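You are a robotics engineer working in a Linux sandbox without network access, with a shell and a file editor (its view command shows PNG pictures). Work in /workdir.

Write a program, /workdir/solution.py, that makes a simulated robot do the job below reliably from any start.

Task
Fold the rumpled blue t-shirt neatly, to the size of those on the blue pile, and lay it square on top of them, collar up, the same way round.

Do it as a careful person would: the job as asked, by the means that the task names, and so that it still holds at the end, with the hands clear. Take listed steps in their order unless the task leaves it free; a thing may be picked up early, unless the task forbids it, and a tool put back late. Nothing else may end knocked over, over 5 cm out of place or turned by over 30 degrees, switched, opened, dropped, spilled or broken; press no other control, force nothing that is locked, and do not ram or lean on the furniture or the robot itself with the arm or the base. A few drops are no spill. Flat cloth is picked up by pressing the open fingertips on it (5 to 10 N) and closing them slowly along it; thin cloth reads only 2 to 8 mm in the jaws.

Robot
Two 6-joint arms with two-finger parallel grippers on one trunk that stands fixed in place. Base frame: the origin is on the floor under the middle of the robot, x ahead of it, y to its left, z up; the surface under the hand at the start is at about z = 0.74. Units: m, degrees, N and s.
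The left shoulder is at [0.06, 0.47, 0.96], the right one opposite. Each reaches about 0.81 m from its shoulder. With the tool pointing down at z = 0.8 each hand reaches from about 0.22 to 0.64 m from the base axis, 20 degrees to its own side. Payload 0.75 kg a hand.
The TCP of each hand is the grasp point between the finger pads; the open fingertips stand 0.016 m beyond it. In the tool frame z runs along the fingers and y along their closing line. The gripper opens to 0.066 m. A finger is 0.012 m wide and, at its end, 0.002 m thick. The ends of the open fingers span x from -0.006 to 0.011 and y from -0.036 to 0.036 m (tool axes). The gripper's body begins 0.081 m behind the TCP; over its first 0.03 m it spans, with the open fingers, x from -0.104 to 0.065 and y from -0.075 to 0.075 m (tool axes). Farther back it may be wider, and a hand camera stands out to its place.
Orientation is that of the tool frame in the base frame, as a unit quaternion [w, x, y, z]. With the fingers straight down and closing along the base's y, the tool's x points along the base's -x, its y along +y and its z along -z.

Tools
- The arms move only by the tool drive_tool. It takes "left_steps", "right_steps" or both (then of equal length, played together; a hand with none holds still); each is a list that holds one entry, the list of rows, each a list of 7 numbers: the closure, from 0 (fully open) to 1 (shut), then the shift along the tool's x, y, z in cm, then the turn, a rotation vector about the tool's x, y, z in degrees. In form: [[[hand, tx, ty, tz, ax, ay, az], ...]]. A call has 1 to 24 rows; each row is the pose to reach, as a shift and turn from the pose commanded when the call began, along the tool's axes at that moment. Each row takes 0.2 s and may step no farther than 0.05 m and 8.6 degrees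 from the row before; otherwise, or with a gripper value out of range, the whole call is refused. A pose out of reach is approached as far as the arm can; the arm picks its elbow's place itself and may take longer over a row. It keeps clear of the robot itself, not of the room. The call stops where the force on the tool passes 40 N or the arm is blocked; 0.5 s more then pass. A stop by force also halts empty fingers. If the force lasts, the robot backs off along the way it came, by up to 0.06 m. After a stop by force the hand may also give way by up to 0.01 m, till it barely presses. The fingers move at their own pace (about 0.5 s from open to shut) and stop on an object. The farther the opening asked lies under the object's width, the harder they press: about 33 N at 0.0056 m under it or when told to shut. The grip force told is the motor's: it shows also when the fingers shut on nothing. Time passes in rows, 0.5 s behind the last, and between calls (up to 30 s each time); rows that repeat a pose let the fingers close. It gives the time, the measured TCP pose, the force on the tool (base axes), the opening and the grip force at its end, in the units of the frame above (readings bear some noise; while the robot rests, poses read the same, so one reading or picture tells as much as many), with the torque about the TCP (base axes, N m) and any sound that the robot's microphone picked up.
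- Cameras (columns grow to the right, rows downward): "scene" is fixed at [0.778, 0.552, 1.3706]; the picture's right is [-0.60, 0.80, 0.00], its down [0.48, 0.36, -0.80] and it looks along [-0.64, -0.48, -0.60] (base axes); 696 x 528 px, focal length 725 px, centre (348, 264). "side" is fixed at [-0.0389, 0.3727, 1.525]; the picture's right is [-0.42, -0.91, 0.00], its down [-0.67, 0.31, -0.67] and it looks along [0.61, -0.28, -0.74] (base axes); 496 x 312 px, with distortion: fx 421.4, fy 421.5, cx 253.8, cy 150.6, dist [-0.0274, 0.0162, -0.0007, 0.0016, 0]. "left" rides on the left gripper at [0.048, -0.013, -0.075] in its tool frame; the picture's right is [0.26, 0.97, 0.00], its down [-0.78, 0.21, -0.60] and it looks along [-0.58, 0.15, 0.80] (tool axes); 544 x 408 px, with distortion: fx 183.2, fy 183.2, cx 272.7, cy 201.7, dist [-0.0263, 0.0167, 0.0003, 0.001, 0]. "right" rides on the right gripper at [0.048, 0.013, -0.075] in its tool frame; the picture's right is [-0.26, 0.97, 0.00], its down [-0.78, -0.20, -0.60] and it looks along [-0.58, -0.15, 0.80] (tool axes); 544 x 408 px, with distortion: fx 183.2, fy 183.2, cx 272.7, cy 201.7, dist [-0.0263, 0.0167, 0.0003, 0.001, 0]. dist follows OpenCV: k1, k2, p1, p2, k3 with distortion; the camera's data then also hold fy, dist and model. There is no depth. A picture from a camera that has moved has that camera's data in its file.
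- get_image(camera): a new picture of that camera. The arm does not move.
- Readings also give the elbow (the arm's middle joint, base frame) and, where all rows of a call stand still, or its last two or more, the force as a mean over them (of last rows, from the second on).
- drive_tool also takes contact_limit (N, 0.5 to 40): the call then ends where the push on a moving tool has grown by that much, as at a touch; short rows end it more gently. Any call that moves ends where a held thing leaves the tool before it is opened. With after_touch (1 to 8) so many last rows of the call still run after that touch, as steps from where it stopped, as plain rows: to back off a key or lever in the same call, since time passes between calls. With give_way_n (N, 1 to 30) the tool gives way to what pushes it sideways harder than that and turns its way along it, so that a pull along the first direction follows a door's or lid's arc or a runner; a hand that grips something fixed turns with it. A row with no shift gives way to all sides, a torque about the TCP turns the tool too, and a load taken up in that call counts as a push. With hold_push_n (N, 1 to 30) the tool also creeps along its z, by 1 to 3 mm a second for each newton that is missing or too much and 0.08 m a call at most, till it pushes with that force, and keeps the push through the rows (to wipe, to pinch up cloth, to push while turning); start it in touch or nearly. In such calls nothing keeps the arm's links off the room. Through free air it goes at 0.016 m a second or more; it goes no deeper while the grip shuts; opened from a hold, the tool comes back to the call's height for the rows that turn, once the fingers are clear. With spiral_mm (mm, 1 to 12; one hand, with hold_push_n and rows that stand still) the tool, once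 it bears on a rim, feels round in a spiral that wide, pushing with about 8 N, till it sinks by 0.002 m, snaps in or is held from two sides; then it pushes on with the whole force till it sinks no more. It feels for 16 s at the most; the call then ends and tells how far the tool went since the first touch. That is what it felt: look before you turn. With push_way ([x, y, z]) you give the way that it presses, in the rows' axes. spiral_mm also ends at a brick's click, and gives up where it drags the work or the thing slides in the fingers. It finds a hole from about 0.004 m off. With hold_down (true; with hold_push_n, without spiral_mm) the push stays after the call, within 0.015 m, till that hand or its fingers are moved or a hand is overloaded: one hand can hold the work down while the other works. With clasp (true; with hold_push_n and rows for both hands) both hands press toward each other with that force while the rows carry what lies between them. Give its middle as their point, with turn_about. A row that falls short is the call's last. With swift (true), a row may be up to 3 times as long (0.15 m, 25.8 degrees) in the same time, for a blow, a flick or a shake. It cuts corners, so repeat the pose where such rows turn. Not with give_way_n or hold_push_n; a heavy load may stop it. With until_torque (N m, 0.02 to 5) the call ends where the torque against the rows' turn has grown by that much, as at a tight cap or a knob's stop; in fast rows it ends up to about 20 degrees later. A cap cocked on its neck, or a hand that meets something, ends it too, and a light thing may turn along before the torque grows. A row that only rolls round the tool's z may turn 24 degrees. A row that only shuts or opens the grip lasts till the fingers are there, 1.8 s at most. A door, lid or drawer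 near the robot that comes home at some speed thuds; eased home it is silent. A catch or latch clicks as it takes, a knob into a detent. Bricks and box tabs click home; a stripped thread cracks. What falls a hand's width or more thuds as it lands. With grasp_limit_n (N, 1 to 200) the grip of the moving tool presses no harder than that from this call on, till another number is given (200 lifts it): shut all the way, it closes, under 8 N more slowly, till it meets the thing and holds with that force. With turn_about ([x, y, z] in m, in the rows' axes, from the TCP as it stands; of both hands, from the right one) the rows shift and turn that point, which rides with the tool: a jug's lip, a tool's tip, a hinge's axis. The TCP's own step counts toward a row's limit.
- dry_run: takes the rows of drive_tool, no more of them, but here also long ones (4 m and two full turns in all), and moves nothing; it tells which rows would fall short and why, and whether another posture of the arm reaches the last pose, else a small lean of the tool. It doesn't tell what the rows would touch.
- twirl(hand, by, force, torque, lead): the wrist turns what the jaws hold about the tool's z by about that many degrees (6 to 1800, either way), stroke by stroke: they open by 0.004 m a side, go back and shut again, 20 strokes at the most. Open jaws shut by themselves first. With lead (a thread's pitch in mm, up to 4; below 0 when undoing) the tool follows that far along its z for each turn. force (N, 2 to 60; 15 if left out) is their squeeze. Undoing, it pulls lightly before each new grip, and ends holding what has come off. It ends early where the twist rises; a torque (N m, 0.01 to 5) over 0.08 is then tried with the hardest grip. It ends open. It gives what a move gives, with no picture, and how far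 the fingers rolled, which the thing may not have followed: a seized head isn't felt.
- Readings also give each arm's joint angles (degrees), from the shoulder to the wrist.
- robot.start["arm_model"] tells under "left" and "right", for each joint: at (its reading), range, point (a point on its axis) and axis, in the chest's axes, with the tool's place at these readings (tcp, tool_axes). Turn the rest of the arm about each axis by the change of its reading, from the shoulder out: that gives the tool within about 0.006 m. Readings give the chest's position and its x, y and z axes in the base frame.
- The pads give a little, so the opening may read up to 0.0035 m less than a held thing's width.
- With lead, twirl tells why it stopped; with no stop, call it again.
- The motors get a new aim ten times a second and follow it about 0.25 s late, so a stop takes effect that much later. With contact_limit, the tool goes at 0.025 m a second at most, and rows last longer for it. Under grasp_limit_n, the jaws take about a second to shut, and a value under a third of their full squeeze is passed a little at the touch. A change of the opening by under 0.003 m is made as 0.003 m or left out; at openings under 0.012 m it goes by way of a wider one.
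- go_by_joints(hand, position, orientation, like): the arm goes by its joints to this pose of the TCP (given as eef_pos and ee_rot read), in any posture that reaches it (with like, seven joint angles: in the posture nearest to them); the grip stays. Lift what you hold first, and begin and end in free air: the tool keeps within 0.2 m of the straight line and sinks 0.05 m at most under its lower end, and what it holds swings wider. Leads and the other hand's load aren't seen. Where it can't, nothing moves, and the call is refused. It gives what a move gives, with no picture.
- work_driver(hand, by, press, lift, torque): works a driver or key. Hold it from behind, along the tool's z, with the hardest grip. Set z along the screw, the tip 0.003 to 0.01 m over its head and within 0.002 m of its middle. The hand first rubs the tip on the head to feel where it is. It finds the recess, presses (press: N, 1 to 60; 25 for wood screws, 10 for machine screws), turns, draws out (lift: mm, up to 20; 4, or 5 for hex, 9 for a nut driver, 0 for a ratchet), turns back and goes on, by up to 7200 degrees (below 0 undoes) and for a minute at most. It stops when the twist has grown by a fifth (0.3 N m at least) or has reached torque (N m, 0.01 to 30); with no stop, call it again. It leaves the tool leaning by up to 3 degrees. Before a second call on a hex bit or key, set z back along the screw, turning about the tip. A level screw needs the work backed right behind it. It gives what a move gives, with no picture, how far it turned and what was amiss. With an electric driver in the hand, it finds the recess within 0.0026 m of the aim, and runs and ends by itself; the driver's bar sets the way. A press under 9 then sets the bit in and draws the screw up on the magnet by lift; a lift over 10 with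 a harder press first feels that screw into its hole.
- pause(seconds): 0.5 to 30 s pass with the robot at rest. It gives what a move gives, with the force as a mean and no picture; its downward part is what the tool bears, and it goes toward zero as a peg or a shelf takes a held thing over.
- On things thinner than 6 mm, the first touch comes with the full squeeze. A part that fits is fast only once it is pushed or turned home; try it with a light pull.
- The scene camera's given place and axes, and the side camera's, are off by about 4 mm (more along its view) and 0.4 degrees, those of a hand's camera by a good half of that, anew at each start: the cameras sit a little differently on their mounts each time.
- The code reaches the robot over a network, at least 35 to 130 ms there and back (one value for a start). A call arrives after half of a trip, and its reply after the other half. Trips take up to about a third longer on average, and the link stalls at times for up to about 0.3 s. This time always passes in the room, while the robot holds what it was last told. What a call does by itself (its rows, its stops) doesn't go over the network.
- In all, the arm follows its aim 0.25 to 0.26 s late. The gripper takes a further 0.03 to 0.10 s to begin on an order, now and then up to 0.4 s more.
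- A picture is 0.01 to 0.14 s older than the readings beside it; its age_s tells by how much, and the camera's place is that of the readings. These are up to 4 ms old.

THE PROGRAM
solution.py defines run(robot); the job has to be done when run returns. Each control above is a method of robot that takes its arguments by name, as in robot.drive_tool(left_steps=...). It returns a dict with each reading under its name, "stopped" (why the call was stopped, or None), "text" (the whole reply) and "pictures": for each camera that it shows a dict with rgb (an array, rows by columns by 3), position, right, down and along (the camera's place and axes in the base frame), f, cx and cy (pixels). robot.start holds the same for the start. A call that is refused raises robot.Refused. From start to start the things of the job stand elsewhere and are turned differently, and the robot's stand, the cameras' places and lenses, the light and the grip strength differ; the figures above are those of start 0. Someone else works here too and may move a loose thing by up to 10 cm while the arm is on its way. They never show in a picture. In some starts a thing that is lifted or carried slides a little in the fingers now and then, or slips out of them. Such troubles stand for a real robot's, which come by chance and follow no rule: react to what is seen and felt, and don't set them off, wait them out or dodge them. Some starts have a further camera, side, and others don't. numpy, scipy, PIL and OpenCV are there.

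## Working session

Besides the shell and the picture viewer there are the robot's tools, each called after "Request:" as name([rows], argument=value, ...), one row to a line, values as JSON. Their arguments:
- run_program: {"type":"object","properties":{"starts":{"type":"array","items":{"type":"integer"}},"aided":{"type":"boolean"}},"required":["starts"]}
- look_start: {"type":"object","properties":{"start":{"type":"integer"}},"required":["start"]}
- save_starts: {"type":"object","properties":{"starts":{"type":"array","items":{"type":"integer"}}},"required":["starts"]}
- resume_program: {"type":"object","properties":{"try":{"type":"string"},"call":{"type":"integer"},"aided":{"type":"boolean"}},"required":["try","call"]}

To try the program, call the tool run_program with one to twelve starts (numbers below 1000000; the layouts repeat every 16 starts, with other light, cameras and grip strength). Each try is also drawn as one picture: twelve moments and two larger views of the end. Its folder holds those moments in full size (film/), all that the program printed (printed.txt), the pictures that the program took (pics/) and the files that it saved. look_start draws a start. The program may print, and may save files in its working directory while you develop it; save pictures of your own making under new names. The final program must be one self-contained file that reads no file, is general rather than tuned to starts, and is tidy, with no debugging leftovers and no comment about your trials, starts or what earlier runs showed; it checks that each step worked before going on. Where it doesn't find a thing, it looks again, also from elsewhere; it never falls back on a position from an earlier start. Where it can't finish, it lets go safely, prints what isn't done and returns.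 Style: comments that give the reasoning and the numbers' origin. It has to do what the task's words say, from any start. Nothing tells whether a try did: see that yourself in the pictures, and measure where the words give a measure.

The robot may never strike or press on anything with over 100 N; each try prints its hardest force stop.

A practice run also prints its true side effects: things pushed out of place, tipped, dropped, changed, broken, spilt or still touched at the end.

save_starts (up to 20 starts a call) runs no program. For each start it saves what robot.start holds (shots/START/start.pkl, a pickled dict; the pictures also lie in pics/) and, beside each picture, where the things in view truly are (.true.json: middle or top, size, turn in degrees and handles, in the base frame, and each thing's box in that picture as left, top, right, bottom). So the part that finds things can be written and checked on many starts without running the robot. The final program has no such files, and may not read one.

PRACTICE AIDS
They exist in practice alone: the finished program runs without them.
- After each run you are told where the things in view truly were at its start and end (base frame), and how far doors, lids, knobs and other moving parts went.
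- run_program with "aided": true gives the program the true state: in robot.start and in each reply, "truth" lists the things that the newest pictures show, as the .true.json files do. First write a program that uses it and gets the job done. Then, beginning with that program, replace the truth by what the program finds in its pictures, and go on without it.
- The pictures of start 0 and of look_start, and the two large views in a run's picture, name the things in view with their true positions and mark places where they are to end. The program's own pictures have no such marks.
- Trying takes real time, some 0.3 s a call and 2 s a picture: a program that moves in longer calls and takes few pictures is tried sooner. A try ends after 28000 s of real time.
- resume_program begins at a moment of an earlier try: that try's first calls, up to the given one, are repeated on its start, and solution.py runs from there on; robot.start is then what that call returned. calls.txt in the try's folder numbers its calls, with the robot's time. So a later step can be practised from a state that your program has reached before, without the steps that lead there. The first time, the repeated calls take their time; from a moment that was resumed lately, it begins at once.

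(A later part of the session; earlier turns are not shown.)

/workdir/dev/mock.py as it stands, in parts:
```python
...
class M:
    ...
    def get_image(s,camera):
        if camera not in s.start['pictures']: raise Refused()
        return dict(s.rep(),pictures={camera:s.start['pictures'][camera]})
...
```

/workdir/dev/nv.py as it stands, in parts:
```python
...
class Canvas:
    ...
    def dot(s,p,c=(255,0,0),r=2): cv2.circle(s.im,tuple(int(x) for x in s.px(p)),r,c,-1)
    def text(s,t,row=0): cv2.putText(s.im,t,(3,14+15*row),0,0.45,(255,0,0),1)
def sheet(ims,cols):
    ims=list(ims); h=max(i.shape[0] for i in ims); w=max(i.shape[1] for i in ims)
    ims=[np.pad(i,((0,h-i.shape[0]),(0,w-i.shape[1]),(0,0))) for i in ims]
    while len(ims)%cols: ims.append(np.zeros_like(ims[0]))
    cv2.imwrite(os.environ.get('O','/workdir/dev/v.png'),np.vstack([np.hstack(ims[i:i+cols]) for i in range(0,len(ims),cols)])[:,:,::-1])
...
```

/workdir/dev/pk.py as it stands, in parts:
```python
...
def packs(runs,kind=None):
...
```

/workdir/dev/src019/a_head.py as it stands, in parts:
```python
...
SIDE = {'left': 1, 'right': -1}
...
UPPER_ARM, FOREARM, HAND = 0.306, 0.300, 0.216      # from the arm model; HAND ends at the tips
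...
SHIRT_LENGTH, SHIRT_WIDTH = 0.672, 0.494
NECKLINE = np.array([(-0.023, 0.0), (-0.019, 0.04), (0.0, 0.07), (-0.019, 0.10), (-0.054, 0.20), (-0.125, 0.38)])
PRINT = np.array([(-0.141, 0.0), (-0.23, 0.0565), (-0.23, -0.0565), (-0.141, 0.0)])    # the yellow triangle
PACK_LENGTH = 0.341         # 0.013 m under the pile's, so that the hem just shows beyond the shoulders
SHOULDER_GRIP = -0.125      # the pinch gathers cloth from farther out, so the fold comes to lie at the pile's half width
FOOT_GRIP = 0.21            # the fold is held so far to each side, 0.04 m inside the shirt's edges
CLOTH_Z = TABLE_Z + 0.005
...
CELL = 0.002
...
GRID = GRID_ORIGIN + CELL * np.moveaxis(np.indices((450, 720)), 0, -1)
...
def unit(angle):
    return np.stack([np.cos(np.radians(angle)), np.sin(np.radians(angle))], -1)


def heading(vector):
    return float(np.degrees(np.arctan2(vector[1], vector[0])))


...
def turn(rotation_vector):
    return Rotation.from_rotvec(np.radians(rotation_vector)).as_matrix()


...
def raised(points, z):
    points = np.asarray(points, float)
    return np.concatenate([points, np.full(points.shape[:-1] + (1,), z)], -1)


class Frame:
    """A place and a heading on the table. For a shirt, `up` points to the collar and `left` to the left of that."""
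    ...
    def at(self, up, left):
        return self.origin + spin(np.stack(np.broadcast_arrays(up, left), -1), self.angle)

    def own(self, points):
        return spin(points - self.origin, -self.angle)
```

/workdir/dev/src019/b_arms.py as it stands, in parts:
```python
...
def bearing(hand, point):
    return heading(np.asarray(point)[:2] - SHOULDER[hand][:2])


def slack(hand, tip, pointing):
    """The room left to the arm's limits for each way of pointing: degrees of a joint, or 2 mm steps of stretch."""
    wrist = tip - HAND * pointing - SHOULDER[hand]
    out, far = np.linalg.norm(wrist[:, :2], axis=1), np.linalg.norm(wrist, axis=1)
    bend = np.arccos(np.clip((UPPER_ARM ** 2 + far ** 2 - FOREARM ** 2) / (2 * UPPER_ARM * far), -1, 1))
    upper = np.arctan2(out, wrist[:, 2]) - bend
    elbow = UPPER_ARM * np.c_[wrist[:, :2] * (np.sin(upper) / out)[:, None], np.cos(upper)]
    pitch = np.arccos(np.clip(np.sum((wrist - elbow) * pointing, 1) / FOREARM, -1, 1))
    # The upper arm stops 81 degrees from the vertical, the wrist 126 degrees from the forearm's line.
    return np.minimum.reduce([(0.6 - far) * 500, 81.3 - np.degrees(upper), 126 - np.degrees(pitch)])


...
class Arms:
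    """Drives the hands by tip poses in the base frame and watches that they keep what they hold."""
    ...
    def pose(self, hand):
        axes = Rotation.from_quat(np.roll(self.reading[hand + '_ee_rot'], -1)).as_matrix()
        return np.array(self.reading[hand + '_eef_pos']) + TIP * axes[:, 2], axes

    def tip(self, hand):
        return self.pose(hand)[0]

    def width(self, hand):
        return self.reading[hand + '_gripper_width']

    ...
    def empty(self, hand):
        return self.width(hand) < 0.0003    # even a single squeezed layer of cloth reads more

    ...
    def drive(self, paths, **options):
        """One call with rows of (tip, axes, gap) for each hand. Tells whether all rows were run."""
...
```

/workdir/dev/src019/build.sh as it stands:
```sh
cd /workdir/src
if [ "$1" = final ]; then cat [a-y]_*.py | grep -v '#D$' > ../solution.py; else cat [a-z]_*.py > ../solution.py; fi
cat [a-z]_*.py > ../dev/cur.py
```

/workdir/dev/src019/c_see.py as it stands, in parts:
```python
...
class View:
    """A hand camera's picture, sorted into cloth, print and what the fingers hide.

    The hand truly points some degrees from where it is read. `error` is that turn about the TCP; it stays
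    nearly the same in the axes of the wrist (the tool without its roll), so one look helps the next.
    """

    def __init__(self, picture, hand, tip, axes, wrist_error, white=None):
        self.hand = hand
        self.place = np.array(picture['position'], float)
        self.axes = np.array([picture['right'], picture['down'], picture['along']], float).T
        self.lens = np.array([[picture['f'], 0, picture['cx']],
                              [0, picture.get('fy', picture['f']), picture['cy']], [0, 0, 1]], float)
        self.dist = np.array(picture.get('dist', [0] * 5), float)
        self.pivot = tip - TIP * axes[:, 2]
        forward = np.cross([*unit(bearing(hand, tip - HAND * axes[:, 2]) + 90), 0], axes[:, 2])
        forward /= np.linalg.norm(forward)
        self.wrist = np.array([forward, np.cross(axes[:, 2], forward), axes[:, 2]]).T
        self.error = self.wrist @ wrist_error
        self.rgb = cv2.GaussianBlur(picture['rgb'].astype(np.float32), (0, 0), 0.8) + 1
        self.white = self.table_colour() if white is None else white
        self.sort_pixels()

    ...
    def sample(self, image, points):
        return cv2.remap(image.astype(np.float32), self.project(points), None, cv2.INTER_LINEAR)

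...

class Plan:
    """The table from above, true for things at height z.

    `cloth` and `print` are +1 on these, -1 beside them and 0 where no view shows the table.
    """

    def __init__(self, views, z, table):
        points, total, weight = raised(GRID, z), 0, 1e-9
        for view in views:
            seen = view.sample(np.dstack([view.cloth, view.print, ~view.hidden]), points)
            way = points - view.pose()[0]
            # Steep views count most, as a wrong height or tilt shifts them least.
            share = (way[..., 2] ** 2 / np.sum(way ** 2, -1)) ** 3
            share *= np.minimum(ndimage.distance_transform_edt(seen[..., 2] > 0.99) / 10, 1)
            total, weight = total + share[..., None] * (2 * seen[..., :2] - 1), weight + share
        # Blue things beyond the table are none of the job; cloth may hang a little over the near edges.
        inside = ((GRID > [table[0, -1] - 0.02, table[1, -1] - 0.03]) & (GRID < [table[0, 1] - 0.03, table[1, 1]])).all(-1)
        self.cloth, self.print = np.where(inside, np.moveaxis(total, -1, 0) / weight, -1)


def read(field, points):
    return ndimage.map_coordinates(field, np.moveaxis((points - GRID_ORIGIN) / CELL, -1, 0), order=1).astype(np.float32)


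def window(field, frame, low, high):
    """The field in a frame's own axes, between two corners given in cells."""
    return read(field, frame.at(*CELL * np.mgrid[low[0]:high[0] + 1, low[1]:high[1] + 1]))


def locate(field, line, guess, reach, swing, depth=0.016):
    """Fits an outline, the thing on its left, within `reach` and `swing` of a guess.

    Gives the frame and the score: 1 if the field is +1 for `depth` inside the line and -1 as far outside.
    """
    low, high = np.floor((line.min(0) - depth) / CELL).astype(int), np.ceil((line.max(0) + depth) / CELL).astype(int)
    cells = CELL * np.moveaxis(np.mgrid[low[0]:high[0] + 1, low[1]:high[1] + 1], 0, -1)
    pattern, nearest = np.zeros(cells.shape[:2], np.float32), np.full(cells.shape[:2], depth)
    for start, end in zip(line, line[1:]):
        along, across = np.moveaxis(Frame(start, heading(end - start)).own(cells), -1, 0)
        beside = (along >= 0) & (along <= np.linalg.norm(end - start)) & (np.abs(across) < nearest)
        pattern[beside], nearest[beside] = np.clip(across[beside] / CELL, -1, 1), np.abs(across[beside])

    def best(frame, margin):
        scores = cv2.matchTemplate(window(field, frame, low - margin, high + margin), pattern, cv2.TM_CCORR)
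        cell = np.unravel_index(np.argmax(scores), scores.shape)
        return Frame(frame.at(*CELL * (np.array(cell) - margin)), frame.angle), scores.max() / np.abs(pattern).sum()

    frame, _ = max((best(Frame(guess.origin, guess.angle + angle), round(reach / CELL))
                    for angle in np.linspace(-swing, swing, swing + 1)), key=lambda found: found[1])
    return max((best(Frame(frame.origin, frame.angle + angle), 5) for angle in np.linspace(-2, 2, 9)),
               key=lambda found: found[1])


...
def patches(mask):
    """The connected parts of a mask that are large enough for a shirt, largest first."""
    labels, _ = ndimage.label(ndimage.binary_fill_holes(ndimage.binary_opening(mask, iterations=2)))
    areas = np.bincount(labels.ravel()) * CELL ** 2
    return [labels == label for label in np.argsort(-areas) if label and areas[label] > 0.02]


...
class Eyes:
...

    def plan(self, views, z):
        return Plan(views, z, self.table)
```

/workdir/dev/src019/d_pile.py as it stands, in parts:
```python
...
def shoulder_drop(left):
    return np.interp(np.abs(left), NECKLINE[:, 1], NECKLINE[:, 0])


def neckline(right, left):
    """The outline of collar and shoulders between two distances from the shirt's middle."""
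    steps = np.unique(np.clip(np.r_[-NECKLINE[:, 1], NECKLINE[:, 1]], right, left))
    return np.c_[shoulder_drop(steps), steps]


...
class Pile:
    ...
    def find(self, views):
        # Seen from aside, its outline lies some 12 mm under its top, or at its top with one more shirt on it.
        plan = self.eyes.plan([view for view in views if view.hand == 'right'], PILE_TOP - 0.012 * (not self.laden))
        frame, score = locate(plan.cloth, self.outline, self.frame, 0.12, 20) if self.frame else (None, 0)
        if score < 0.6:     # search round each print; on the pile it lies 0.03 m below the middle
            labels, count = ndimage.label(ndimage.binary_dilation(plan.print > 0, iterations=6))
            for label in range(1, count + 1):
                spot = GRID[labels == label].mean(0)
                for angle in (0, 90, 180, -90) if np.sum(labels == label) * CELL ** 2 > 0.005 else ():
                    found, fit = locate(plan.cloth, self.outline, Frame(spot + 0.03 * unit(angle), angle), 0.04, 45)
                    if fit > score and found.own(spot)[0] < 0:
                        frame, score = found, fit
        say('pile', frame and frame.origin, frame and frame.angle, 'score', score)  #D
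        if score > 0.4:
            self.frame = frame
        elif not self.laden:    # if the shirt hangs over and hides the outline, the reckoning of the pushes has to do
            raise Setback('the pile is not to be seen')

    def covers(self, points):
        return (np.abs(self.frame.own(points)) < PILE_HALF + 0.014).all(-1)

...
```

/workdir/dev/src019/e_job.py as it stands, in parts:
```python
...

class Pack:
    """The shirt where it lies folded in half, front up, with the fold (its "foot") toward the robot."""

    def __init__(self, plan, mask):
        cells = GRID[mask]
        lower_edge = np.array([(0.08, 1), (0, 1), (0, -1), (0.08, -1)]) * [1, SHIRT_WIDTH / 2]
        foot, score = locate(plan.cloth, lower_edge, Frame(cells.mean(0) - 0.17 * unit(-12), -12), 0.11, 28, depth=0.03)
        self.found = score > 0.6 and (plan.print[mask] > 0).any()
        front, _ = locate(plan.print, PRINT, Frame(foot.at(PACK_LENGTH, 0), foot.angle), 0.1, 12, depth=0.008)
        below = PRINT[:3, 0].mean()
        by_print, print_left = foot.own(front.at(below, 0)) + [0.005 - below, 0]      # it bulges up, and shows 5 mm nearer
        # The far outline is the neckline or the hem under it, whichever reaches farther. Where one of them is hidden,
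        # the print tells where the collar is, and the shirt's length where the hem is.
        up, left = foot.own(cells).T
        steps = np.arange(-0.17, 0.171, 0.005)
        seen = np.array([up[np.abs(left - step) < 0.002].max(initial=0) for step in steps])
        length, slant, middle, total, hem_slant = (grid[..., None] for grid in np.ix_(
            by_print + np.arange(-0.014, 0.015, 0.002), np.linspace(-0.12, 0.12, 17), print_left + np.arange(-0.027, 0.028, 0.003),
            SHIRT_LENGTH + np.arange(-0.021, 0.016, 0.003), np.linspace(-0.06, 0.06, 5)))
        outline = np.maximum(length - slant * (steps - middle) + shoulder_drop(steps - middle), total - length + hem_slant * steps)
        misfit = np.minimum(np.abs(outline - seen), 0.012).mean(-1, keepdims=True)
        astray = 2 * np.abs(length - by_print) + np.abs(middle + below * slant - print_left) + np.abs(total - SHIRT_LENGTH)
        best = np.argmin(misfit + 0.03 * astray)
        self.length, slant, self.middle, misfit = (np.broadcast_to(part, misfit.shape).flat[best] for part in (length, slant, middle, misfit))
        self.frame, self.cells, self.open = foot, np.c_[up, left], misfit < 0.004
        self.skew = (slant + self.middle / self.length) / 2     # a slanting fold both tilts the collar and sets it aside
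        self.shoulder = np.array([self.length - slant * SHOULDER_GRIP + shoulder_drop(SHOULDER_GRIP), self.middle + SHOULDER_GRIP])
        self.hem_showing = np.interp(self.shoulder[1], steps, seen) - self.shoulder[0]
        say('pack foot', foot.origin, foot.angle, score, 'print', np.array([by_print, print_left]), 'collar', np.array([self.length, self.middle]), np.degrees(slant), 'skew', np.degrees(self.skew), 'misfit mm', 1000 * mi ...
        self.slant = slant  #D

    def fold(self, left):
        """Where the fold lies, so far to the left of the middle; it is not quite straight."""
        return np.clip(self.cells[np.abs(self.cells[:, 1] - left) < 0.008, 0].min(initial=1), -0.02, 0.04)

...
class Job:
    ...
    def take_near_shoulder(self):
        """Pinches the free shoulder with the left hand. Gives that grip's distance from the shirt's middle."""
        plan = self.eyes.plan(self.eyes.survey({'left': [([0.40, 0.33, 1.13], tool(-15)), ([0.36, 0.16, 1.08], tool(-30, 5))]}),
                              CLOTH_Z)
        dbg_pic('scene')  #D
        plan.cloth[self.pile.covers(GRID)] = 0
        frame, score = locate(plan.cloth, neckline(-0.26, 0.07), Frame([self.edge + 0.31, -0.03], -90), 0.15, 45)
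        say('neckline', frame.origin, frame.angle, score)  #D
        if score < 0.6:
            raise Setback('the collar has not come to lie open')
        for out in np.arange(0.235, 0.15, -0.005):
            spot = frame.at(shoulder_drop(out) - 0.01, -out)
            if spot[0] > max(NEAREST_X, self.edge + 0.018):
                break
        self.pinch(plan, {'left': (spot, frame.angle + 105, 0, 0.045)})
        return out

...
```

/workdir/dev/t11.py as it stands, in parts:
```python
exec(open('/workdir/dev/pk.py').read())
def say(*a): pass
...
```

View /workdir/dev/v.png

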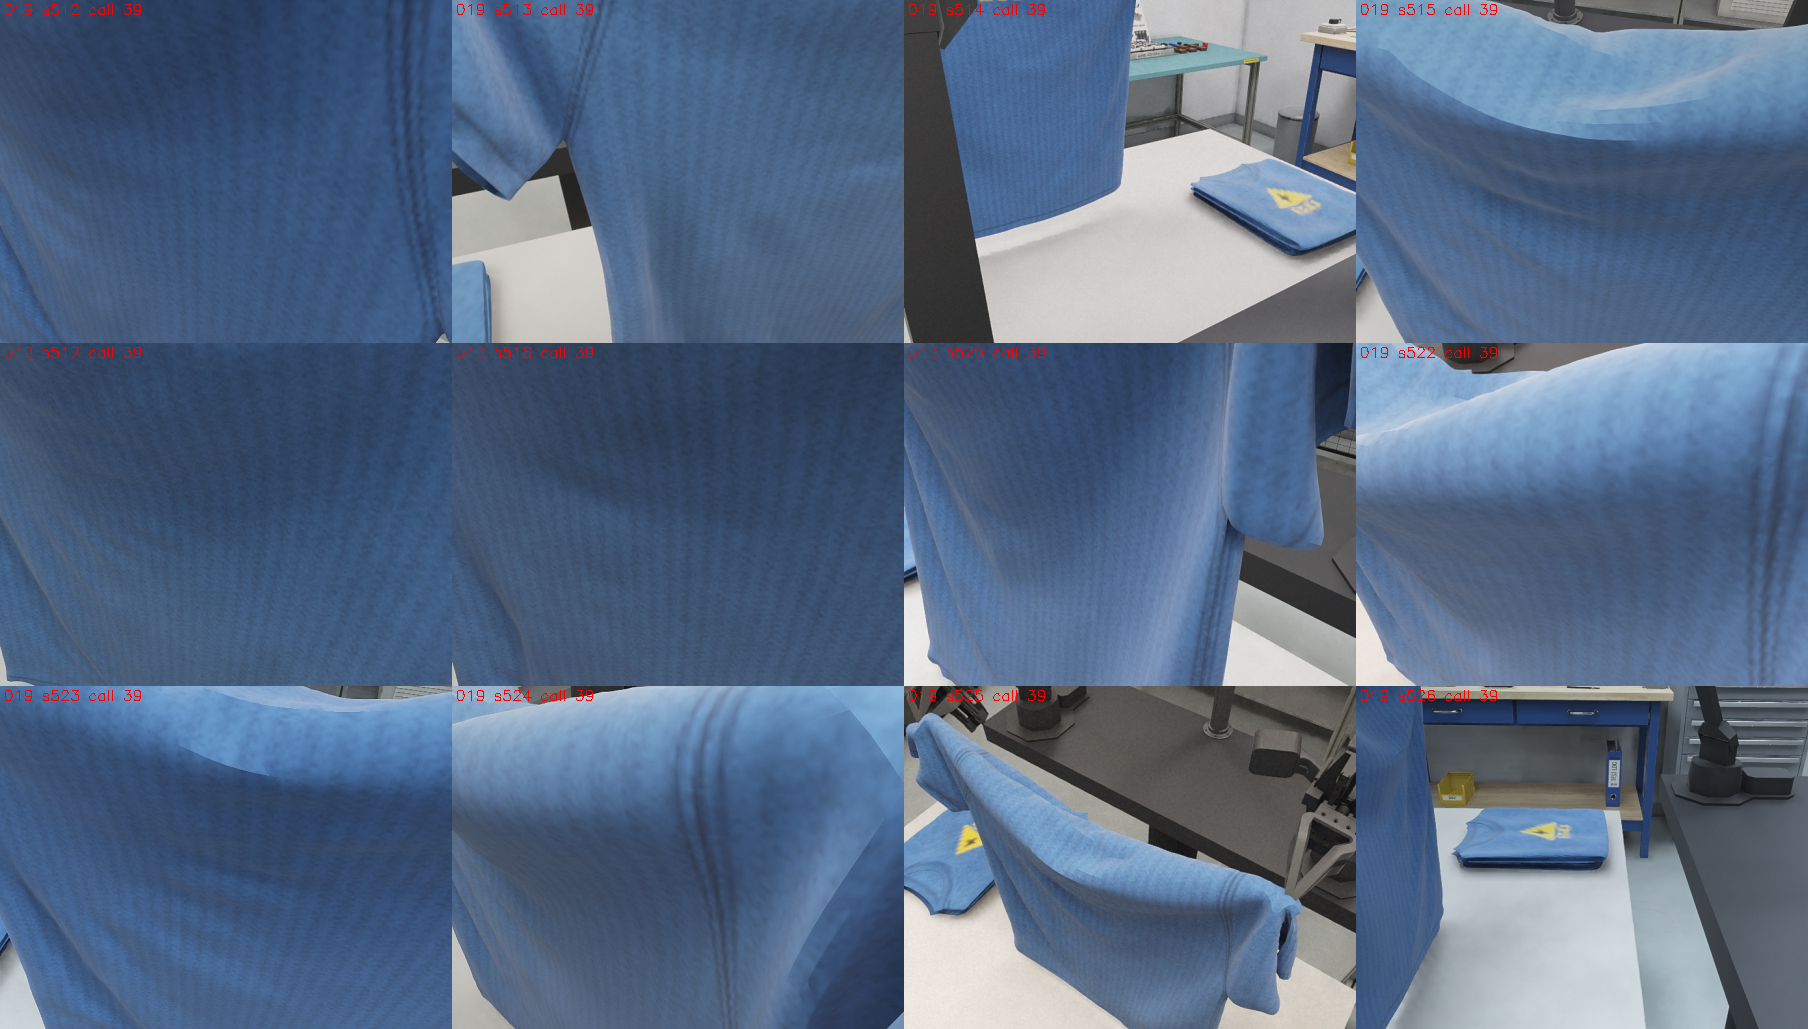

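```bash
cd /workdir; cat src/a_head.py src/b_arms.py > solution.py; cat >> solution.py <<'EOF'

def run(robot):
    np.set_printoptions(precision=4, suppress=True)
    arms = Arms(robot)
    arms.gap = {h: 0 for h in SIDE}
    robot.get_image(camera='scene')
    for i in range(13):
        arms.drive({h: [(arms.aim[h][0] + [0, s * d, 0], arms.aim[h][1], 0) for d in (0.002, 0.004)] for h, s in SIDE.items()})
        r = arms.reading
        print(8 * (i + 1), 'span %.1f' % (1000 * np.linalg.norm(arms.tip('left') - arms.tip('right'))), arms.tip('left'), arms.tip('right'),
              r['left_contact_force'], r['right_contact_force'], arms.width('left'), arms.width('right'), r['stopped'], flush=True)
        if i % 2:
            robot.get_image(camera='scene')
        if arms.empty('left') or arms.empty('right'):
            break
EOF
```

```text
(no output)
```

Request:
resume_program(try="019_start525", call=38, aided=true)

```text
start 525: the program ran to its end; ended at 72 s after 20 calls; force stops 0; side effects: ws tee is still touched; picture: runs/020_start525/film.png
truly, at the start (base frame, m): blue t-shirt middle [0.513, 0.12, 0.758], its own corners (two of the hem, then the upper outer ends) [[0.514, 0.453, 0.742], [0.542, 0.438, 0.742], [0.542, -0.117, 0.741], [0.598, -0.101, 0.761]], the middle of its top edge [0.44, 0.068, 0.741], 31% lying open; folded blue t-shirt middle [0.512, -0.341, 0.769], turned -89.0 degrees; folded blue t-shirt middle [0.53, -0.348, 0.749], turned -91.0 degrees
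truly, at the end (base frame, m): blue t-shirt middle [0.632, 0.207, 1.144], its own corners (two of the hem, then the upper outer ends) [[0.631, 0.437, 0.796], [0.637, -0.008, 0.785], [0.627, -0.144, 1.278], [0.641, 0.494, 1.276]], the middle of its top edge [0.578, 0.213, 1.329], 13% lying open
8 span 523.2 [0.6263 0.439  1.3741] [ 0.6249 -0.0829  1.3369] [-8.5, -1.4, -7.9] [2.5, 2.0, 4.3] 0.0026 0.0022 None
16 span 531.0 [0.6271 0.4442 1.3736] [ 0.6302 -0.0847  1.3258] [8.3, -1.8, 10.3] [12.1, 8.5, 9.1] 0.0026 0.0022 None
24 span 536.0 [0.6272 0.4477 1.373 ] [ 0.6337 -0.0851  1.3153] [5.0, -0.6, 6.2] [18.1, 12.1, 10.7] 0.0026 0.0022 None
32 span 543.9 [0.6276 0.4519 1.3728] [ 0.6344 -0.0887  1.3138] [4.9, -1.7, 7.8] [19.6, 12.2, 9.5] 0.0026 0.0022 None
40 span 549.7 [0.6289 0.4548 1.37  ] [ 0.6349 -0.0921  1.3138] [9.1, -1.6, 10.3] [20.6, 12.7, 10.0] 0.0026 0.0022 None
48 span 556.9 [0.6289 0.4579 1.3699] [ 0.6346 -0.096   1.3133] [1.5, -2.4, 1.5] [19.8, 12.8, 9.0] 0.0026 0.0022 None
56 span 563.9 [0.629  0.4618 1.37  ] [ 0.6345 -0.0992  1.3128] [-0.8, -2.4, -1.4] [20.1, 11.5, 10.0] 0.0026 0.0022 None
64 span 569.7 [0.629  0.4651 1.3704] [ 0.6335 -0.1016  1.3114] [-6.3, -3.3, -8.4] [19.5, 11.8, 8.6] 0.0026 0.0022 None
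72 span 575.0 [0.6287 0.4672 1.3706] [ 0.6332 -0.1049  1.3131] [-3.8, -3.6, -4.1] [18.3, 10.9, 8.0] 0.0026 0.0022 None
80 span 581.1 [0.6278 0.4701 1.3721] [ 0.632  -0.108   1.3127] [-12.3, -4.9, -14.9] [19.2, 11.1, 7.7] 0.0026 0.0022 None
88 span 586.2 [0.6263 0.472  1.3746] [ 0.6316 -0.1109  1.3131] [-11.4, -5.1, -12.5] [18.7, 11.0, 6.8] 0.0026 0.0022 None
96 span 591.1 [0.6261 0.4747 1.3752] [ 0.6307 -0.1131  1.312 ] [-9.2, -6.1, -10.8] [19.6, 11.9, 5.9] 0.0026 0.0022 None
104 span 596.1 [0.6263 0.4767 1.3746] [ 0.6302 -0.1163  1.3138] [-16.4, -7.6, -19.2] [18.0, 11.6, 4.9] 0.0026 0.0022 None
```

```bash
cd /workdir; ls runs/020_start525/pics | head -30; python - <<'EOF'
import cv2,glob,numpy as np
f=sorted(glob.glob('/workdir/runs/020_start525/pics/*scene.png'))[-7:]
ims=[cv2.resize(cv2.imread(x),None,fx=0.7,fy=0.7) for x in f]; ims.append(0*ims[0])
cv2.imwrite('/workdir/dev/v.png',np.vstack([np.hstack(ims[:4]),np.hstack(ims[4:])]))
EOF
```

```text
048_scene.json
048_scene.png
051_scene.json
051_scene.png
054_scene.json
054_scene.png
057_scene.json
057_scene.png
060_scene.json
060_scene.png
063_scene.json
063_scene.png
066_scene.json
066_scene.png
```

View /workdir/dev/v.png

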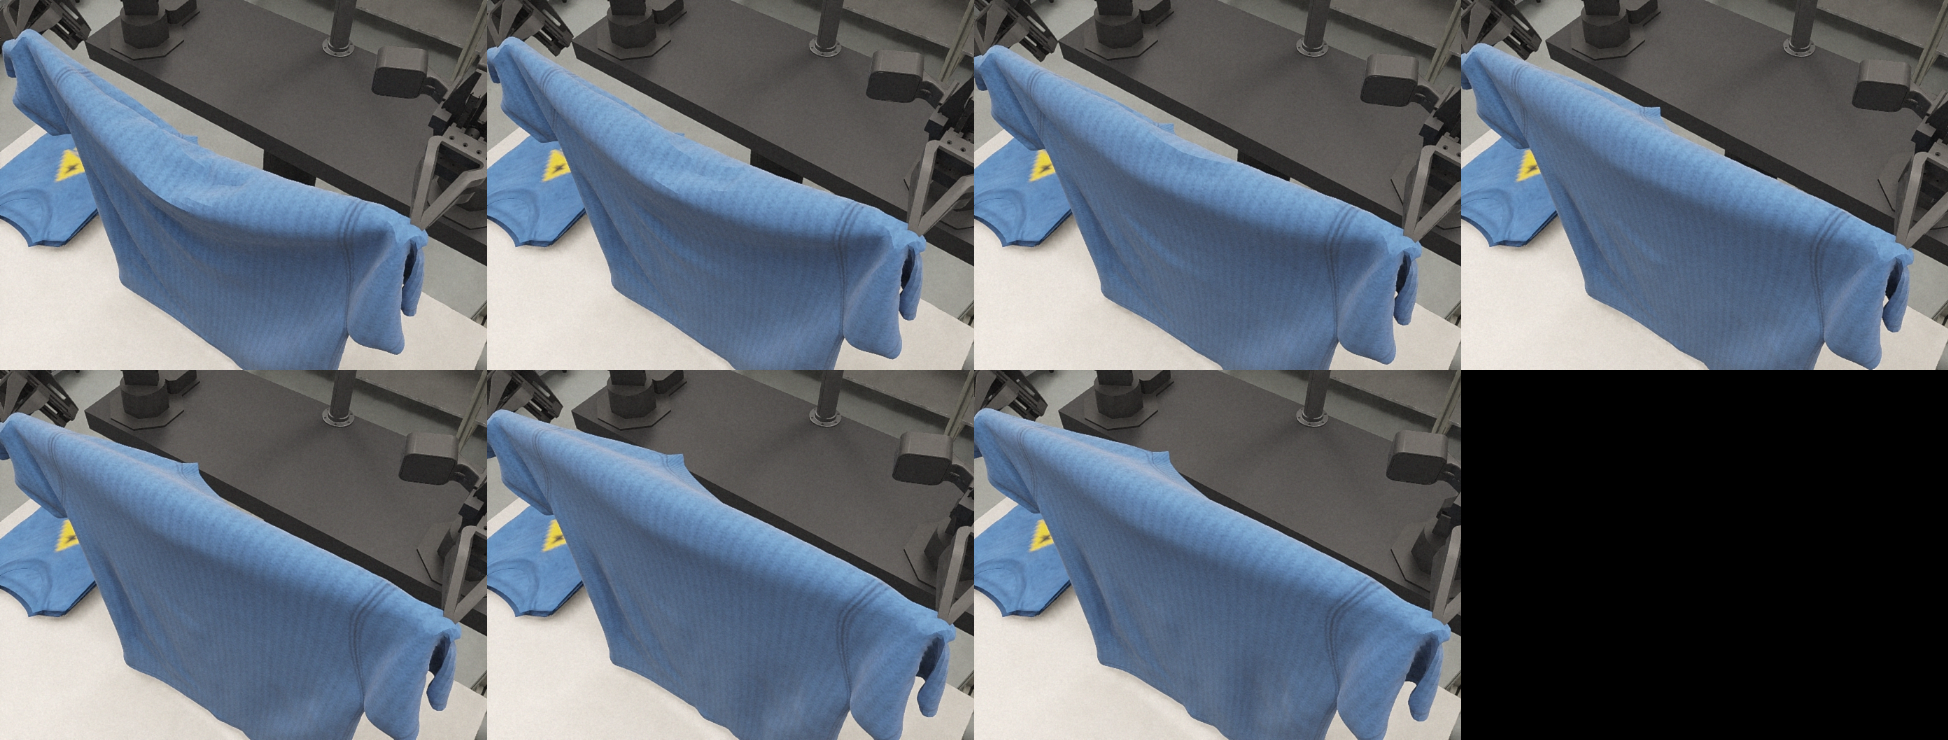

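```bash
cd /workdir; python - <<'EOF'
import re
def sub(f,a,b):
    s=open('src/'+f).read(); assert s.count(a)==1,(f,a,s.count(a)); open('src/'+f,'w').write(s.replace(a,b))
sub('a_head.py',"""PRINT = np.array(""","""SEAMS = [np.array(line) * [1, side] for side in (1, -1) for line in (
    [(-0.104, 0.0), (-0.10, 0.022), (-0.088, 0.045), (-0.068, 0.065), (-0.045, 0.079), (-0.024, 0.086)],    # round the collar
    [(-0.034, 0.0), (-0.031, 0.05), (-0.008, 0.066)],                                                       # its back
    [(-0.012, 0.09), (-0.053, 0.2)],                                                                        # the shoulder
    [(-0.068, 0.2), (-0.11, 0.195), (-0.16, 0.197), (-0.21, 0.21)])]                                        # the armhole
PRINT = np.array(""")
sub('a_head.py',"SHOULDER_GRIP = -0.125 ","SHOULDER_GRIP = -0.118 ")
sub('a_head.py',"FOOT_GRIP = 0.21            # the fold is held so far to each side, 0.04 m inside the shirt's edges","FOOT_GRIP = 0.21            # the fold is held so far to each side, 0.037 m inside the shirt's edges")

sub('b_arms.py',"""def slack(hand, tip, pointing):""","""def wrist_axes(hand, tip, axes):
    \"\"\"The tool's axes without its roll.\"\"\"
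    forward = np.cross([*unit(bearing(hand, tip - HAND * axes[:, 2]) + 90), 0], axes[:, 2])
    forward /= np.linalg.norm(forward)
    return np.array([forward, np.cross(axes[:, 2], forward), axes[:, 2]]).T


def slack(hand, tip, pointing):""")
sub('c_see.py',"""        forward = np.cross([*unit(bearing(hand, tip - HAND * axes[:, 2]) + 90), 0], axes[:, 2])
        forward /= np.linalg.norm(forward)
        self.wrist = np.array([forward, np.cross(axes[:, 2], forward), axes[:, 2]]).T
""","""        self.wrist = wrist_axes(hand, tip, axes)
""")
sub('c_see.py',"nearly the same in the axes of the wrist (the tool without its roll), so one look helps the next.","nearly the same in the axes of the wrist, so one look helps the next.")
s=open('src/c_see.py').read()
a=s.index('class Plan:'); b=s.index('def read(field')
s=s[:a]+'''class Plan:
    """The table from above, true for things at height z.

    `cloth` and `print` are +1 on these, -1 beside them and 0 where no view shows the table.
    `seams` is +1 on dark lines in the cloth and about 0 where it is plain.
    """

    def __init__(self, views, z, table):
        points, total, weight = raised(GRID, z), 0, 1e-9
        for view in views:
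            cloth, printed, shown, level = np.moveaxis(
                view.sample(np.dstack([view.cloth, view.print, ~view.hidden, np.log(view.light)]), points), -1, 0)
            # A seam is some 2.5 % darker than the blue within 0.01 m of it.
            blue = ndimage.binary_erosion(cloth - printed > 0.99, iterations=2).astype(np.float32)
            around = cv2.GaussianBlur(level * blue, (0, 0), 5) / (cv2.GaussianBlur(blue, (0, 0), 5) + 1e-6)
            dark = blue * np.clip((around - cv2.GaussianBlur(level, (0, 0), 0.8)) / 0.025, -1, 1)
            way = points - view.pose()[0]
            # Steep views count most, as a wrong height or tilt shifts them least.
            share = (way[..., 2] ** 2 / np.sum(way ** 2, -1)) ** 3
            share *= np.minimum(ndimage.distance_transform_edt(shown > 0.99) / 10, 1)
            total, weight = total + share * np.array([2 * cloth - 1, 2 * printed - 1, dark]), weight + share
        # Blue things beyond the table are none of the job; cloth may hang a little over the near edges.
        inside = ((GRID > [table[0, -1] - 0.02, table[1, -1] - 0.03]) & (GRID < [table[0, 1] - 0.03, table[1, 1]])).all(-1)
        self.cloth, self.print, self.seams = np.where(inside, total / weight, np.reshape([-1, -1, 0], (3, 1, 1)))


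'''+s[b:]
a=s.index('def locate('); b=s.index('    def best(frame, margin):')
s=s[:a]+'''def locate(field, lines, guess, reach, swing, depth=0.016, ridge=False):
    """Fits lines to a field, within `reach` and `swing` of a guess. Gives their frame and a score.

    The score is 1 if the field is +1 for `depth` to their left and -1 as far to their right, or with `ridge`, +1 about them.
    """
    corners = np.concatenate(lines)
    low, high = np.floor((corners.min(0) - depth) / CELL).astype(int), np.ceil((corners.max(0) + depth) / CELL).astype(int)
    cells = CELL * np.moveaxis(np.mgrid[low[0]:high[0] + 1, low[1]:high[1] + 1], 0, -1)
    pattern, nearest = np.zeros(cells.shape[:2], np.float32), np.full(cells.shape[:2], depth)
    for start, end in (piece for line in lines for piece in zip(line, line[1:])):
        along, across = np.moveaxis(Frame(start, heading(end - start)).own(cells), -1, 0)
        beside = (along >= 0) & (along <= np.linalg.norm(end - start)) & (np.abs(across) < nearest)
        profile = 1 - np.abs(across) / depth if ridge else np.clip(across / CELL, -1, 1)
        pattern[beside], nearest[beside] = profile[beside], np.abs(across[beside])

'''+s[b:]
s=s.replace('''    def plan(self, views, z):
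        return Plan(views, z, self.table)
''','''    def plan(self, views, z):
        return Plan(views, z, self.table)

    def levelled(self, hand, tip, axes, dip):
        """The axes to ask for so that, in truth, the closing line is level or dips by so much along the tool's y."""
        closing = turn(wrist_axes(hand, tip, axes) @ self.wrist_error[hand]) @ axes[:, 1]
        return axes @ turn([(np.degrees(np.arcsin(closing[2])) + dip) / max(-axes[2, 2], 0.7), 0, 0])
''')
open('src/c_see.py','w').write(s)
sub('d_pile.py',"locate(plan.cloth, self.outline, self.frame,","locate(plan.cloth, [self.outline], self.frame,")
sub('d_pile.py',"locate(plan.cloth, self.outline, Frame(","locate(plan.cloth, [self.outline], Frame(")
s=open('src/e_job.py').read()
a=s.index('class Pack:'); b=s.index('    def fold(self, left):')
s=s[:a]+'''class Pack:
    """The shirt where it lies folded in half, front up, with the fold (its "foot") toward the robot."""

    def __init__(self, plan, mask):
        lower_edge = np.array([(0.08, 1), (0, 1), (0, -1), (0.08, -1)]) * [1, SHIRT_WIDTH / 2]
        foot, score = locate(plan.cloth, [lower_edge], Frame(GRID[mask].mean(0) - 0.17 * unit(-12), -12), 0.11, 28, depth=0.03)
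        self.found = score > 0.6 and (plan.print[mask] > 0).any()
        # Wrinkles make the foot narrower than the shirt. It ends at the first gap; a sleeve may lie beyond that.
        out = np.arange(0.2, 0.256, 0.001)
        left, right = (out[np.argmax(np.r_[read(plan.cloth, foot.at(0.03, side * out[:-1])) < 0, True])] for side in (1, -1))
        self.frame, self.width = Frame(foot.at(0, (left - right) / 2), foot.angle), min(left + right, SHIRT_WIDTH)
        self.cells = self.frame.own(GRID[mask])
        # The seams tell where the upper layer lies; its outline would not, as the hem reaches as far.
        front, self.clearness = locate(plan.seams, SEAMS, Frame(self.frame.at(PACK_LENGTH, 0), foot.angle), 0.04, 8, 0.007, True)
        self.length, self.middle = self.frame.own(front.origin)
        # A slanting fold both tilts the collar and sets it aside.
        self.skew = (np.radians(front.angle - foot.angle) + self.middle / self.length) / 2
        self.shoulder = self.frame.own(front.at(shoulder_drop(SHOULDER_GRIP), SHOULDER_GRIP))
        self.hem_showing = self.cells[np.abs(self.cells[:, 1] - self.shoulder[1]) < 0.002, 0].max(initial=0) - self.shoulder[0]
        say('pack foot', self.frame.origin, foot.angle, score, 'width', self.width, 'collar', np.array([self.length, self.middle]), front.angle - foot.angle, 'skew', np.degrees(self.skew), 'clear', self.clearness, 'hem', self.hem_showing, 'foot', [round(self.fold(u), 3) for u in (0.21, 0.137, 0, -0.137, -0.21)])  #D
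        self.front = front  #D

'''+s[b:]
s=s.replace("locate(plan.cloth, neckline(-0.26, 0.07),","locate(plan.cloth, [neckline(-0.26, 0.07)],").replace("locate(plan.print, PRINT,","locate(plan.print, [PRINT],")
open('src/e_job.py','w').write(s)
EOF
bash src/build.sh
cat > dev/t16.py <<'EOF'
exec(open('/workdir/dev/pk.py').read())
def say(*a): S.append(a)
ims=[]
for name,V,e,P,tr in packs(sys.argv[1],sys.argv[2]):
    S=[]; t=time.time(); plan=e.plan(V,CLOTH_Z); plan.cloth[P.covers(GRID)]=0; k=Pack(plan,patches(plan.cloth>0)[0]); t=time.time()-t
    print(name,*[round(float(x),3) if isinstance(x,(float,np.floating)) else x for x in S[-1][2:]],'| true',k.frame.own(np.array(tr['neck'][:2]))+[0.013,0],round(t,1))
    cv=Canvas(V,CLOTH_Z,k.frame,(-0.03,0.39),(-0.3,0.3),0.0014)
    for l in SEAMS: cv.line(k.front.at(*l.T),(255,120,120))
    cv.dot(k.frame.at(*k.shoulder)); cv.text(name)
    for s in (1,-1): cv.dot(k.frame.at(0.03,s*k.width/2),(0,255,0))
    ims.append(cv.im)
sheet(ims,int(sys.argv[3]))
EOF
python dev/t16.py 018,019 hung 5; O=/workdir/dev/v2.png python dev/t16.py 018,019 first 5
```

```text
018 s400 h1 -23.5 0.91 width 0.472 collar [ 0.346 -0.014] -3.5 skew -2.941 clear 0.468 hem 0.01 foot [-0.0, -0.002, 0.0, 0.0, -0.001] | true [ 0.344 -0.015] 0.4
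018 s401 h1 -24.5 0.948 width 0.484 collar [ 0.355 -0.   ] -1.5 skew -0.789 clear 0.467 hem 0.005 foot [-0.002, 0.0, 0.001, 0.001, -0.003] | true [0.348 0.003] 0.4
018 s402 h1 -25.5 0.909 width 0.48 collar [0.357 0.01 ] 0.5 skew 1.052 clear 0.563 hem 0.001 foot [0.002, 0.0, -0.002, -0.001, -0.0] | true [0.355 0.005] 0.4
018 s403 h1 -26.5 0.934 width 0.483 collar [0.357 0.013] 1.5 skew 1.758 clear 0.405 hem -0.002 foot [0.001, 0.001, -0.0, 0.001, 0.0] | true [0.351 0.007] 0.4
018 s404 h1 -25.0 0.966 width 0.494 collar [0.357 0.029] 3.5 skew 4.092 clear 0.538 hem -0.002 foot [0.002, -0.001, -0.001, -0.001, -0.001] | true [0.353 0.023] 0.4
018 s404 h2 -25.5 0.939 width 0.492 collar [ 0.343 -0.004] -0.5 skew -0.584 clear 0.597 hem 0.027 foot [-0.002, 0.003, -0.001, 0.001, 0.002] | true [ 0.34  -0.008] 0.4
018 s405 h1 -25.5 0.918 width 0.478 collar [ 0.357 -0.005] -1.0 skew -0.866 clear 0.339 hem -0.002 foot [-0.003, -0.001, -0.0, 0.0, -0.002] | true [ 0.354 -0.012] 0.4
018 s407 h1 -24.0 0.885 width 0.466 collar [ 0.359 -0.007] -1.0 skew -1.026 clear 0.396 hem -0.004 foot [0.001, -0.0, 0.0, -0.001, -0.004] | true [ 0.349 -0.011] 0.4
018 s409 h1 -25.0 0.924 width 0.477 collar [ 0.353 -0.008] -2.5 skew -1.933 clear 0.421 hem -0.003 foot [0.001, 0.001, 0.001, 0.002, -0.003] | true [ 0.346 -0.009] 0.4
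018 s410 h1 -24.5 0.89 width 0.475 collar [0.345 0.01 ] 1.0 skew 1.342 clear 0.581 hem 0.009 foot [0.001, 0.002, 0.0, 0.002, 0.002] | true [0.34  0.007] 0.4
018 s413 h1 -25.5 0.882 width 0.494 collar [ 0.326 -0.012] -6.5 skew -4.346 clear 0.552 hem 0.047 foot [-0.0, -0.001, -0.001, 0.003, -0.005] | true [ 0.32  -0.013] 0.4
018 s413 h2 -25.0 0.865 width 0.494 collar [ 0.326 -0.015] -5.0 skew -3.817 clear 0.662 hem 0.057 foot [-0.002, 0.001, -0.001, 0.0, -0.004] | true [ 0.322 -0.015] 0.4
018 s414 h1 -23.5 0.931 width 0.479 collar [ 0.353 -0.008] -2.0 skew -1.683 clear 0.514 hem 0.002 foot [0.001, -0.001, -0.002, 0.002, -0.001] | true [ 0.352 -0.006] 0.4
018 s415 h1 -24.5 0.854 width 0.462 collar [0.353 0.002] 0.0 skew 0.162 clear 0.364 hem -0.008 foot [-0.003, -0.002, 0.0, 0.002, -0.011] | true [0.352 0.005] 0.4
019 s512 h1 -24.5 0.912 width 0.468 collar [ 0.333 -0.004] 1.5 skew 0.382 clear 0.371 hem 0.026 foot [-0.002, -0.001, 0.002, 0.001, -0.004] | true [ 0.329 -0.013] 0.5
019 s512 h2 -26.5 0.861 width 0.494 collar [ 0.318 -0.018] -3.5 skew -3.411 clear 0.377 hem 0.034 foot [0.0, 0.002, -0.0, -0.0, -0.001] | true [ 0.314 -0.022] 0.4
019 s513 h1 -26.0 0.914 width 0.486 collar [0.35  0.016] 2.0 skew 2.336 clear 0.469 hem -0.001 foot [-0.001, -0.001, -0.0, -0.002, -0.001] | true [0.346 0.016] 0.4
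019 s513 h2 -23.5 0.908 width 0.485 collar [0.339 0.   ] 0.0 skew 0.0 clear 0.565 hem 0.022 foot [0.003, -0.001, 0.001, 0.0, -0.002] | true [0.339 0.002] 0.4
019 s514 h1 -26.0 0.933 width 0.493 collar [0.349 0.006] -0.5 skew 0.243 clear 0.562 hem 0.017 foot [0.001, -0.0, -0.002, -0.0, 0.005] | true [0.347 0.005] 0.4
019 s515 h1 -27.0 0.952 width 0.488 collar [0.35  0.016] 1.5 skew 2.086 clear 0.572 hem 0.004 foot [-0.001, -0.0, 0.001, -0.001, 0.001] | true [0.35  0.014] 0.4
019 s515 h2 -24.5 0.936 width 0.488 collar [0.341 0.002] -1.0 skew -0.332 clear 0.567 hem 0.021 foot [0.003, -0.001, -0.0, 0.001, 0.003] | true [0.338 0.001] 0.4
019 s517 h1 -25.0 0.96 width 0.494 collar [0.351 0.01 ] 1.0 skew 1.316 clear 0.503 hem 0.006 foot [-0.001, -0.002, -0.001, -0.0, -0.001] | true [0.341 0.009] 0.4
019 s518 h1 -25.0 0.9 width 0.476 collar [ 0.334 -0.014] -3.5 skew -2.912 clear 0.563 hem 0.036 foot [-0.005, 0.002, -0.001, 0.001, -0.005] | true [ 0.332 -0.013] 0.4
019 s520 h1 -23.5 0.905 width 0.476 collar [0.337 0.006] 0.0 skew 0.51 clear 0.412 hem 0.029 foot [-0.004, 0.002, -0.001, 0.0, -0.003] | true [ 0.329 -0.002] 0.4
019 s520 h2 -22.5 0.909 width 0.486 collar [ 0.319 -0.018] -5.5 skew -4.348 clear 0.407 hem 0.076 foot [-0.003, 0.001, 0.001, 0.001, -0.008] | true [ 0.318 -0.017] 0.5
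019 s522 h1 -21.0 0.794 width 0.477 collar [ 0.338 -0.02 ] -5.0 skew -4.181 clear 0.524 hem 0.027 foot [-0.004, -0.002, 0.006, -0.006, -0.02] | true [ 0.338 -0.021] 0.4
019 s523 h1 -25.0 0.952 width 0.491 collar [0.35  0.014] 1.0 skew 1.672 clear 0.53 hem 0.002 foot [0.002, 0.002, -0.002, -0.002, 0.003] | true [0.347 0.009] 0.4
019 s523 h2 -24.5 0.938 width 0.489 collar [0.333 0.   ] -1.0 skew -0.5 clear 0.647 hem 0.038 foot [-0.001, 0.002, 0.001, 0.001, -0.0] | true [ 0.332 -0.004] 0.4
019 s524 h1 -23.0 0.763 width 0.454 collar [ 0.346 -0.02 ] -3.5 skew -3.439 clear 0.285 hem 0.03 foot [-0.005, -0.006, 0.007, -0.002, -0.015] | true [ 0.349 -0.015] 0.4
019 s524 h2 -20.0 0.788 width 0.494 collar [ 0.31  -0.034] -10.0 skew -8.137 clear 0.31 hem 0.067 foot [-0.008, -0.001, 0.006, -0.014, -0.02] | true [ 0.315 -0.026] 0.5
019 s525 h1 -25.5 0.935 width 0.491 collar [0.34 0.02] 2.0 skew 2.683 clear 0.654 hem 0.025 foot [0.005, 0.001, -0.002, 0.001, 0.0] | true [0.336 0.012] 0.5
019 s526 h1 -25.0 0.92 width 0.486 collar [0.333 0.004] -0.5 skew 0.094 clear 0.617 hem 0.042 foot [0.004, -0.0, 0.0, 0.002, -0.002] | true [0.333 0.008] 0.5
018 s400 h0 4.0 0.794 width 0.475 collar [0.335 0.004] -1.0 skew -0.158 clear 0.097 hem -0.023 foot [-0.004, -0.001, 0.014, -0.001, -0.003] | true [0.178 0.01 ] 0.5
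018 s401 h0 1.5 0.922 width 0.486 collar [ 0.359 -0.024] -6.5 skew -5.166 clear 0.066 hem -0.027 foot [0.004, -0.0, -0.002, 0.003, 0.003] | true [0.161 0.019] 0.6
018 s402 h0 1.0 0.843 width 0.469 collar [ 0.315 -0.025] -10.0 skew -7.245 clear 0.124 hem 0.022 foot [0.009, -0.0, -0.005, 0.001, 0.004] | true [0.152 0.004] 0.5
018 s403 h0 0.5 0.895 width 0.482 collar [0.369 0.007] 1.0 skew 1.042 clear 0.067 hem -0.07 foot [0.004, 0.002, -0.001, 0.001, 0.003] | true [0.158 0.013] 0.6
018 s404 h0 -0.5 0.94 width 0.494 collar [0.343 0.034] 6.5 skew 6.125 clear 0.096 hem -0.042 foot [0.005, -0.003, -0.001, -0.0, 0.002] | true [0.168 0.022] 0.5
018 s405 h0 1.5 0.843 width 0.478 collar [ 0.325 -0.016] -9.0 skew -5.904 clear 0.166 hem 0.015 foot [-0.001, 0.011, -0.003, -0.0, 0.006] | true [0.165 0.014] 0.5
018 s407 h0 4.0 0.875 width 0.473 collar [0.337 0.012] 1.0 skew 1.509 clear 0.103 hem -0.029 foot [0.001, -0.002, 0.001, -0.0, 0.0] | true [0.158 0.011] 0.5
018 s409 h0 2.5 0.79 width 0.474 collar [0.325 0.02 ] 0.5 skew 2.013 clear 0.081 hem -0.005 foot [-0.003, -0.002, 0.016, -0.0, -0.001] | true [0.151 0.02 ] 0.5
018 s410 h0 0.5 0.802 width 0.48 collar [0.328 0.02 ] 2.0 skew 2.708 clear 0.133 hem -0.003 foot [0.013, 0.002, -0.003, 0.002, 0.009] | true [0.155 0.009] 0.5
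018 s413 h0 2.0 0.853 width 0.485 collar [ 0.343 -0.002] -2.5 skew -1.421 clear 0.072 hem -0.021 foot [0.006, -0.0, -0.003, 0.006, -0.0] | true [0.13  0.018] 0.5
018 s414 h0 2.0 0.867 width 0.475 collar [ 0.326 -0.009] -3.5 skew -2.54 clear 0.152 hem -0.005 foot [-0.002, 0.0, 0.007, 0.0, 0.002] | true [0.163 0.015] 0.5
018 s415 h0 2.0 0.861 width 0.475 collar [ 0.324 -0.007] -5.0 skew -3.106 clear 0.104 hem 0.004 foot [0.0, -0.004, 0.001, -0.001, -0.0] | true [0.165 0.014] 0.5
019 s512 h0 2.0 0.821 width 0.475 collar [ 0.322 -0.013] -3.5 skew -2.881 clear 0.134 hem 0.011 foot [0.01, 0.001, -0.001, 0.0, 0.006] | true [ 0.156 -0.001] 0.5
019 s513 h0 1.0 0.924 width 0.49 collar [0.344 0.016] 3.0 skew 2.842 clear 0.137 hem -0.031 foot [0.004, 0.0, -0.002, -0.0, 0.004] | true [0.176 0.017] 0.5
019 s514 h0 0.5 0.875 width 0.494 collar [0.363 0.022] 6.0 skew 4.769 clear 0.069 hem -0.062 foot [0.009, -0.0, -0.003, 0.002, 0.007] | true [0.153 0.02 ] 0.6
019 s515 h0 -1.0 0.88 width 0.49 collar [0.318 0.039] 3.0 skew 5.037 clear 0.17 hem -0.006 foot [0.007, 0.002, -0.005, 0.003, 0.009] | true [0.137 0.013] 0.6
019 s517 h0 0.0 0.885 width 0.486 collar [0.34  0.048] -4.0 skew 2.074 clear 0.123 hem 0.012 foot [0.01, 0.002, 0.0, 0.002, 0.006] | true [0.164 0.012] 0.6
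019 s518 h0 3.0 0.818 width 0.469 collar [0.379 0.018] 7.0 skew 4.87 clear 0.071 hem -0.074 foot [0.004, -0.002, 0.007, -0.0, 0.0] | true [0.151 0.01 ] 0.6
019 s520 h0 2.0 0.823 width 0.47 collar [0.326 0.028] -6.5 skew -0.811 clear 0.144 hem 0.009 foot [0.003, -0.002, 0.001, -0.002, 0.004] | true [0.154 0.011] 0.6
019 s522 h0 2.5 0.794 width 0.463 collar [0.319 0.028] 1.0 skew 3.015 clear 0.096 hem 0.012 foot [-0.001, 0.001, 0.005, -0.001, -0.004] | true [0.144 0.014] 0.6
019 s523 h0 1.0 0.894 width 0.487 collar [0.337 0.022] 3.5 skew 3.601 clear 0.121 hem -0.003 foot [0.011, 0.002, -0.002, 0.001, 0.004] | true [0.169 0.016] 0.6
019 s524 h0 4.0 0.769 width 0.463 collar [ 0.367 -0.012] -1.0 skew -1.437 clear 0.089 hem -0.051 foot [-0.001, 0.002, 0.005, -0.001, -0.008] | true [0.156 0.021] 0.6
019 s525 h0 -1.5 0.821 width 0.487 collar [ 0.341 -0.004] -3.5 skew -2.085 clear 0.166 hem 0.007 foot [0.011, 0.001, -0.004, 0.006, 0.013] | true [0.143 0.011] 0.6
019 s526 h0 -1.0 0.817 width 0.482 collar [0.32 0.04] -3.0 skew 2.047 clear 0.114 hem 0.01 foot [0.008, 0.001, -0.003, 0.004, 0.009] | true [0.138 0.011] 0.6
```

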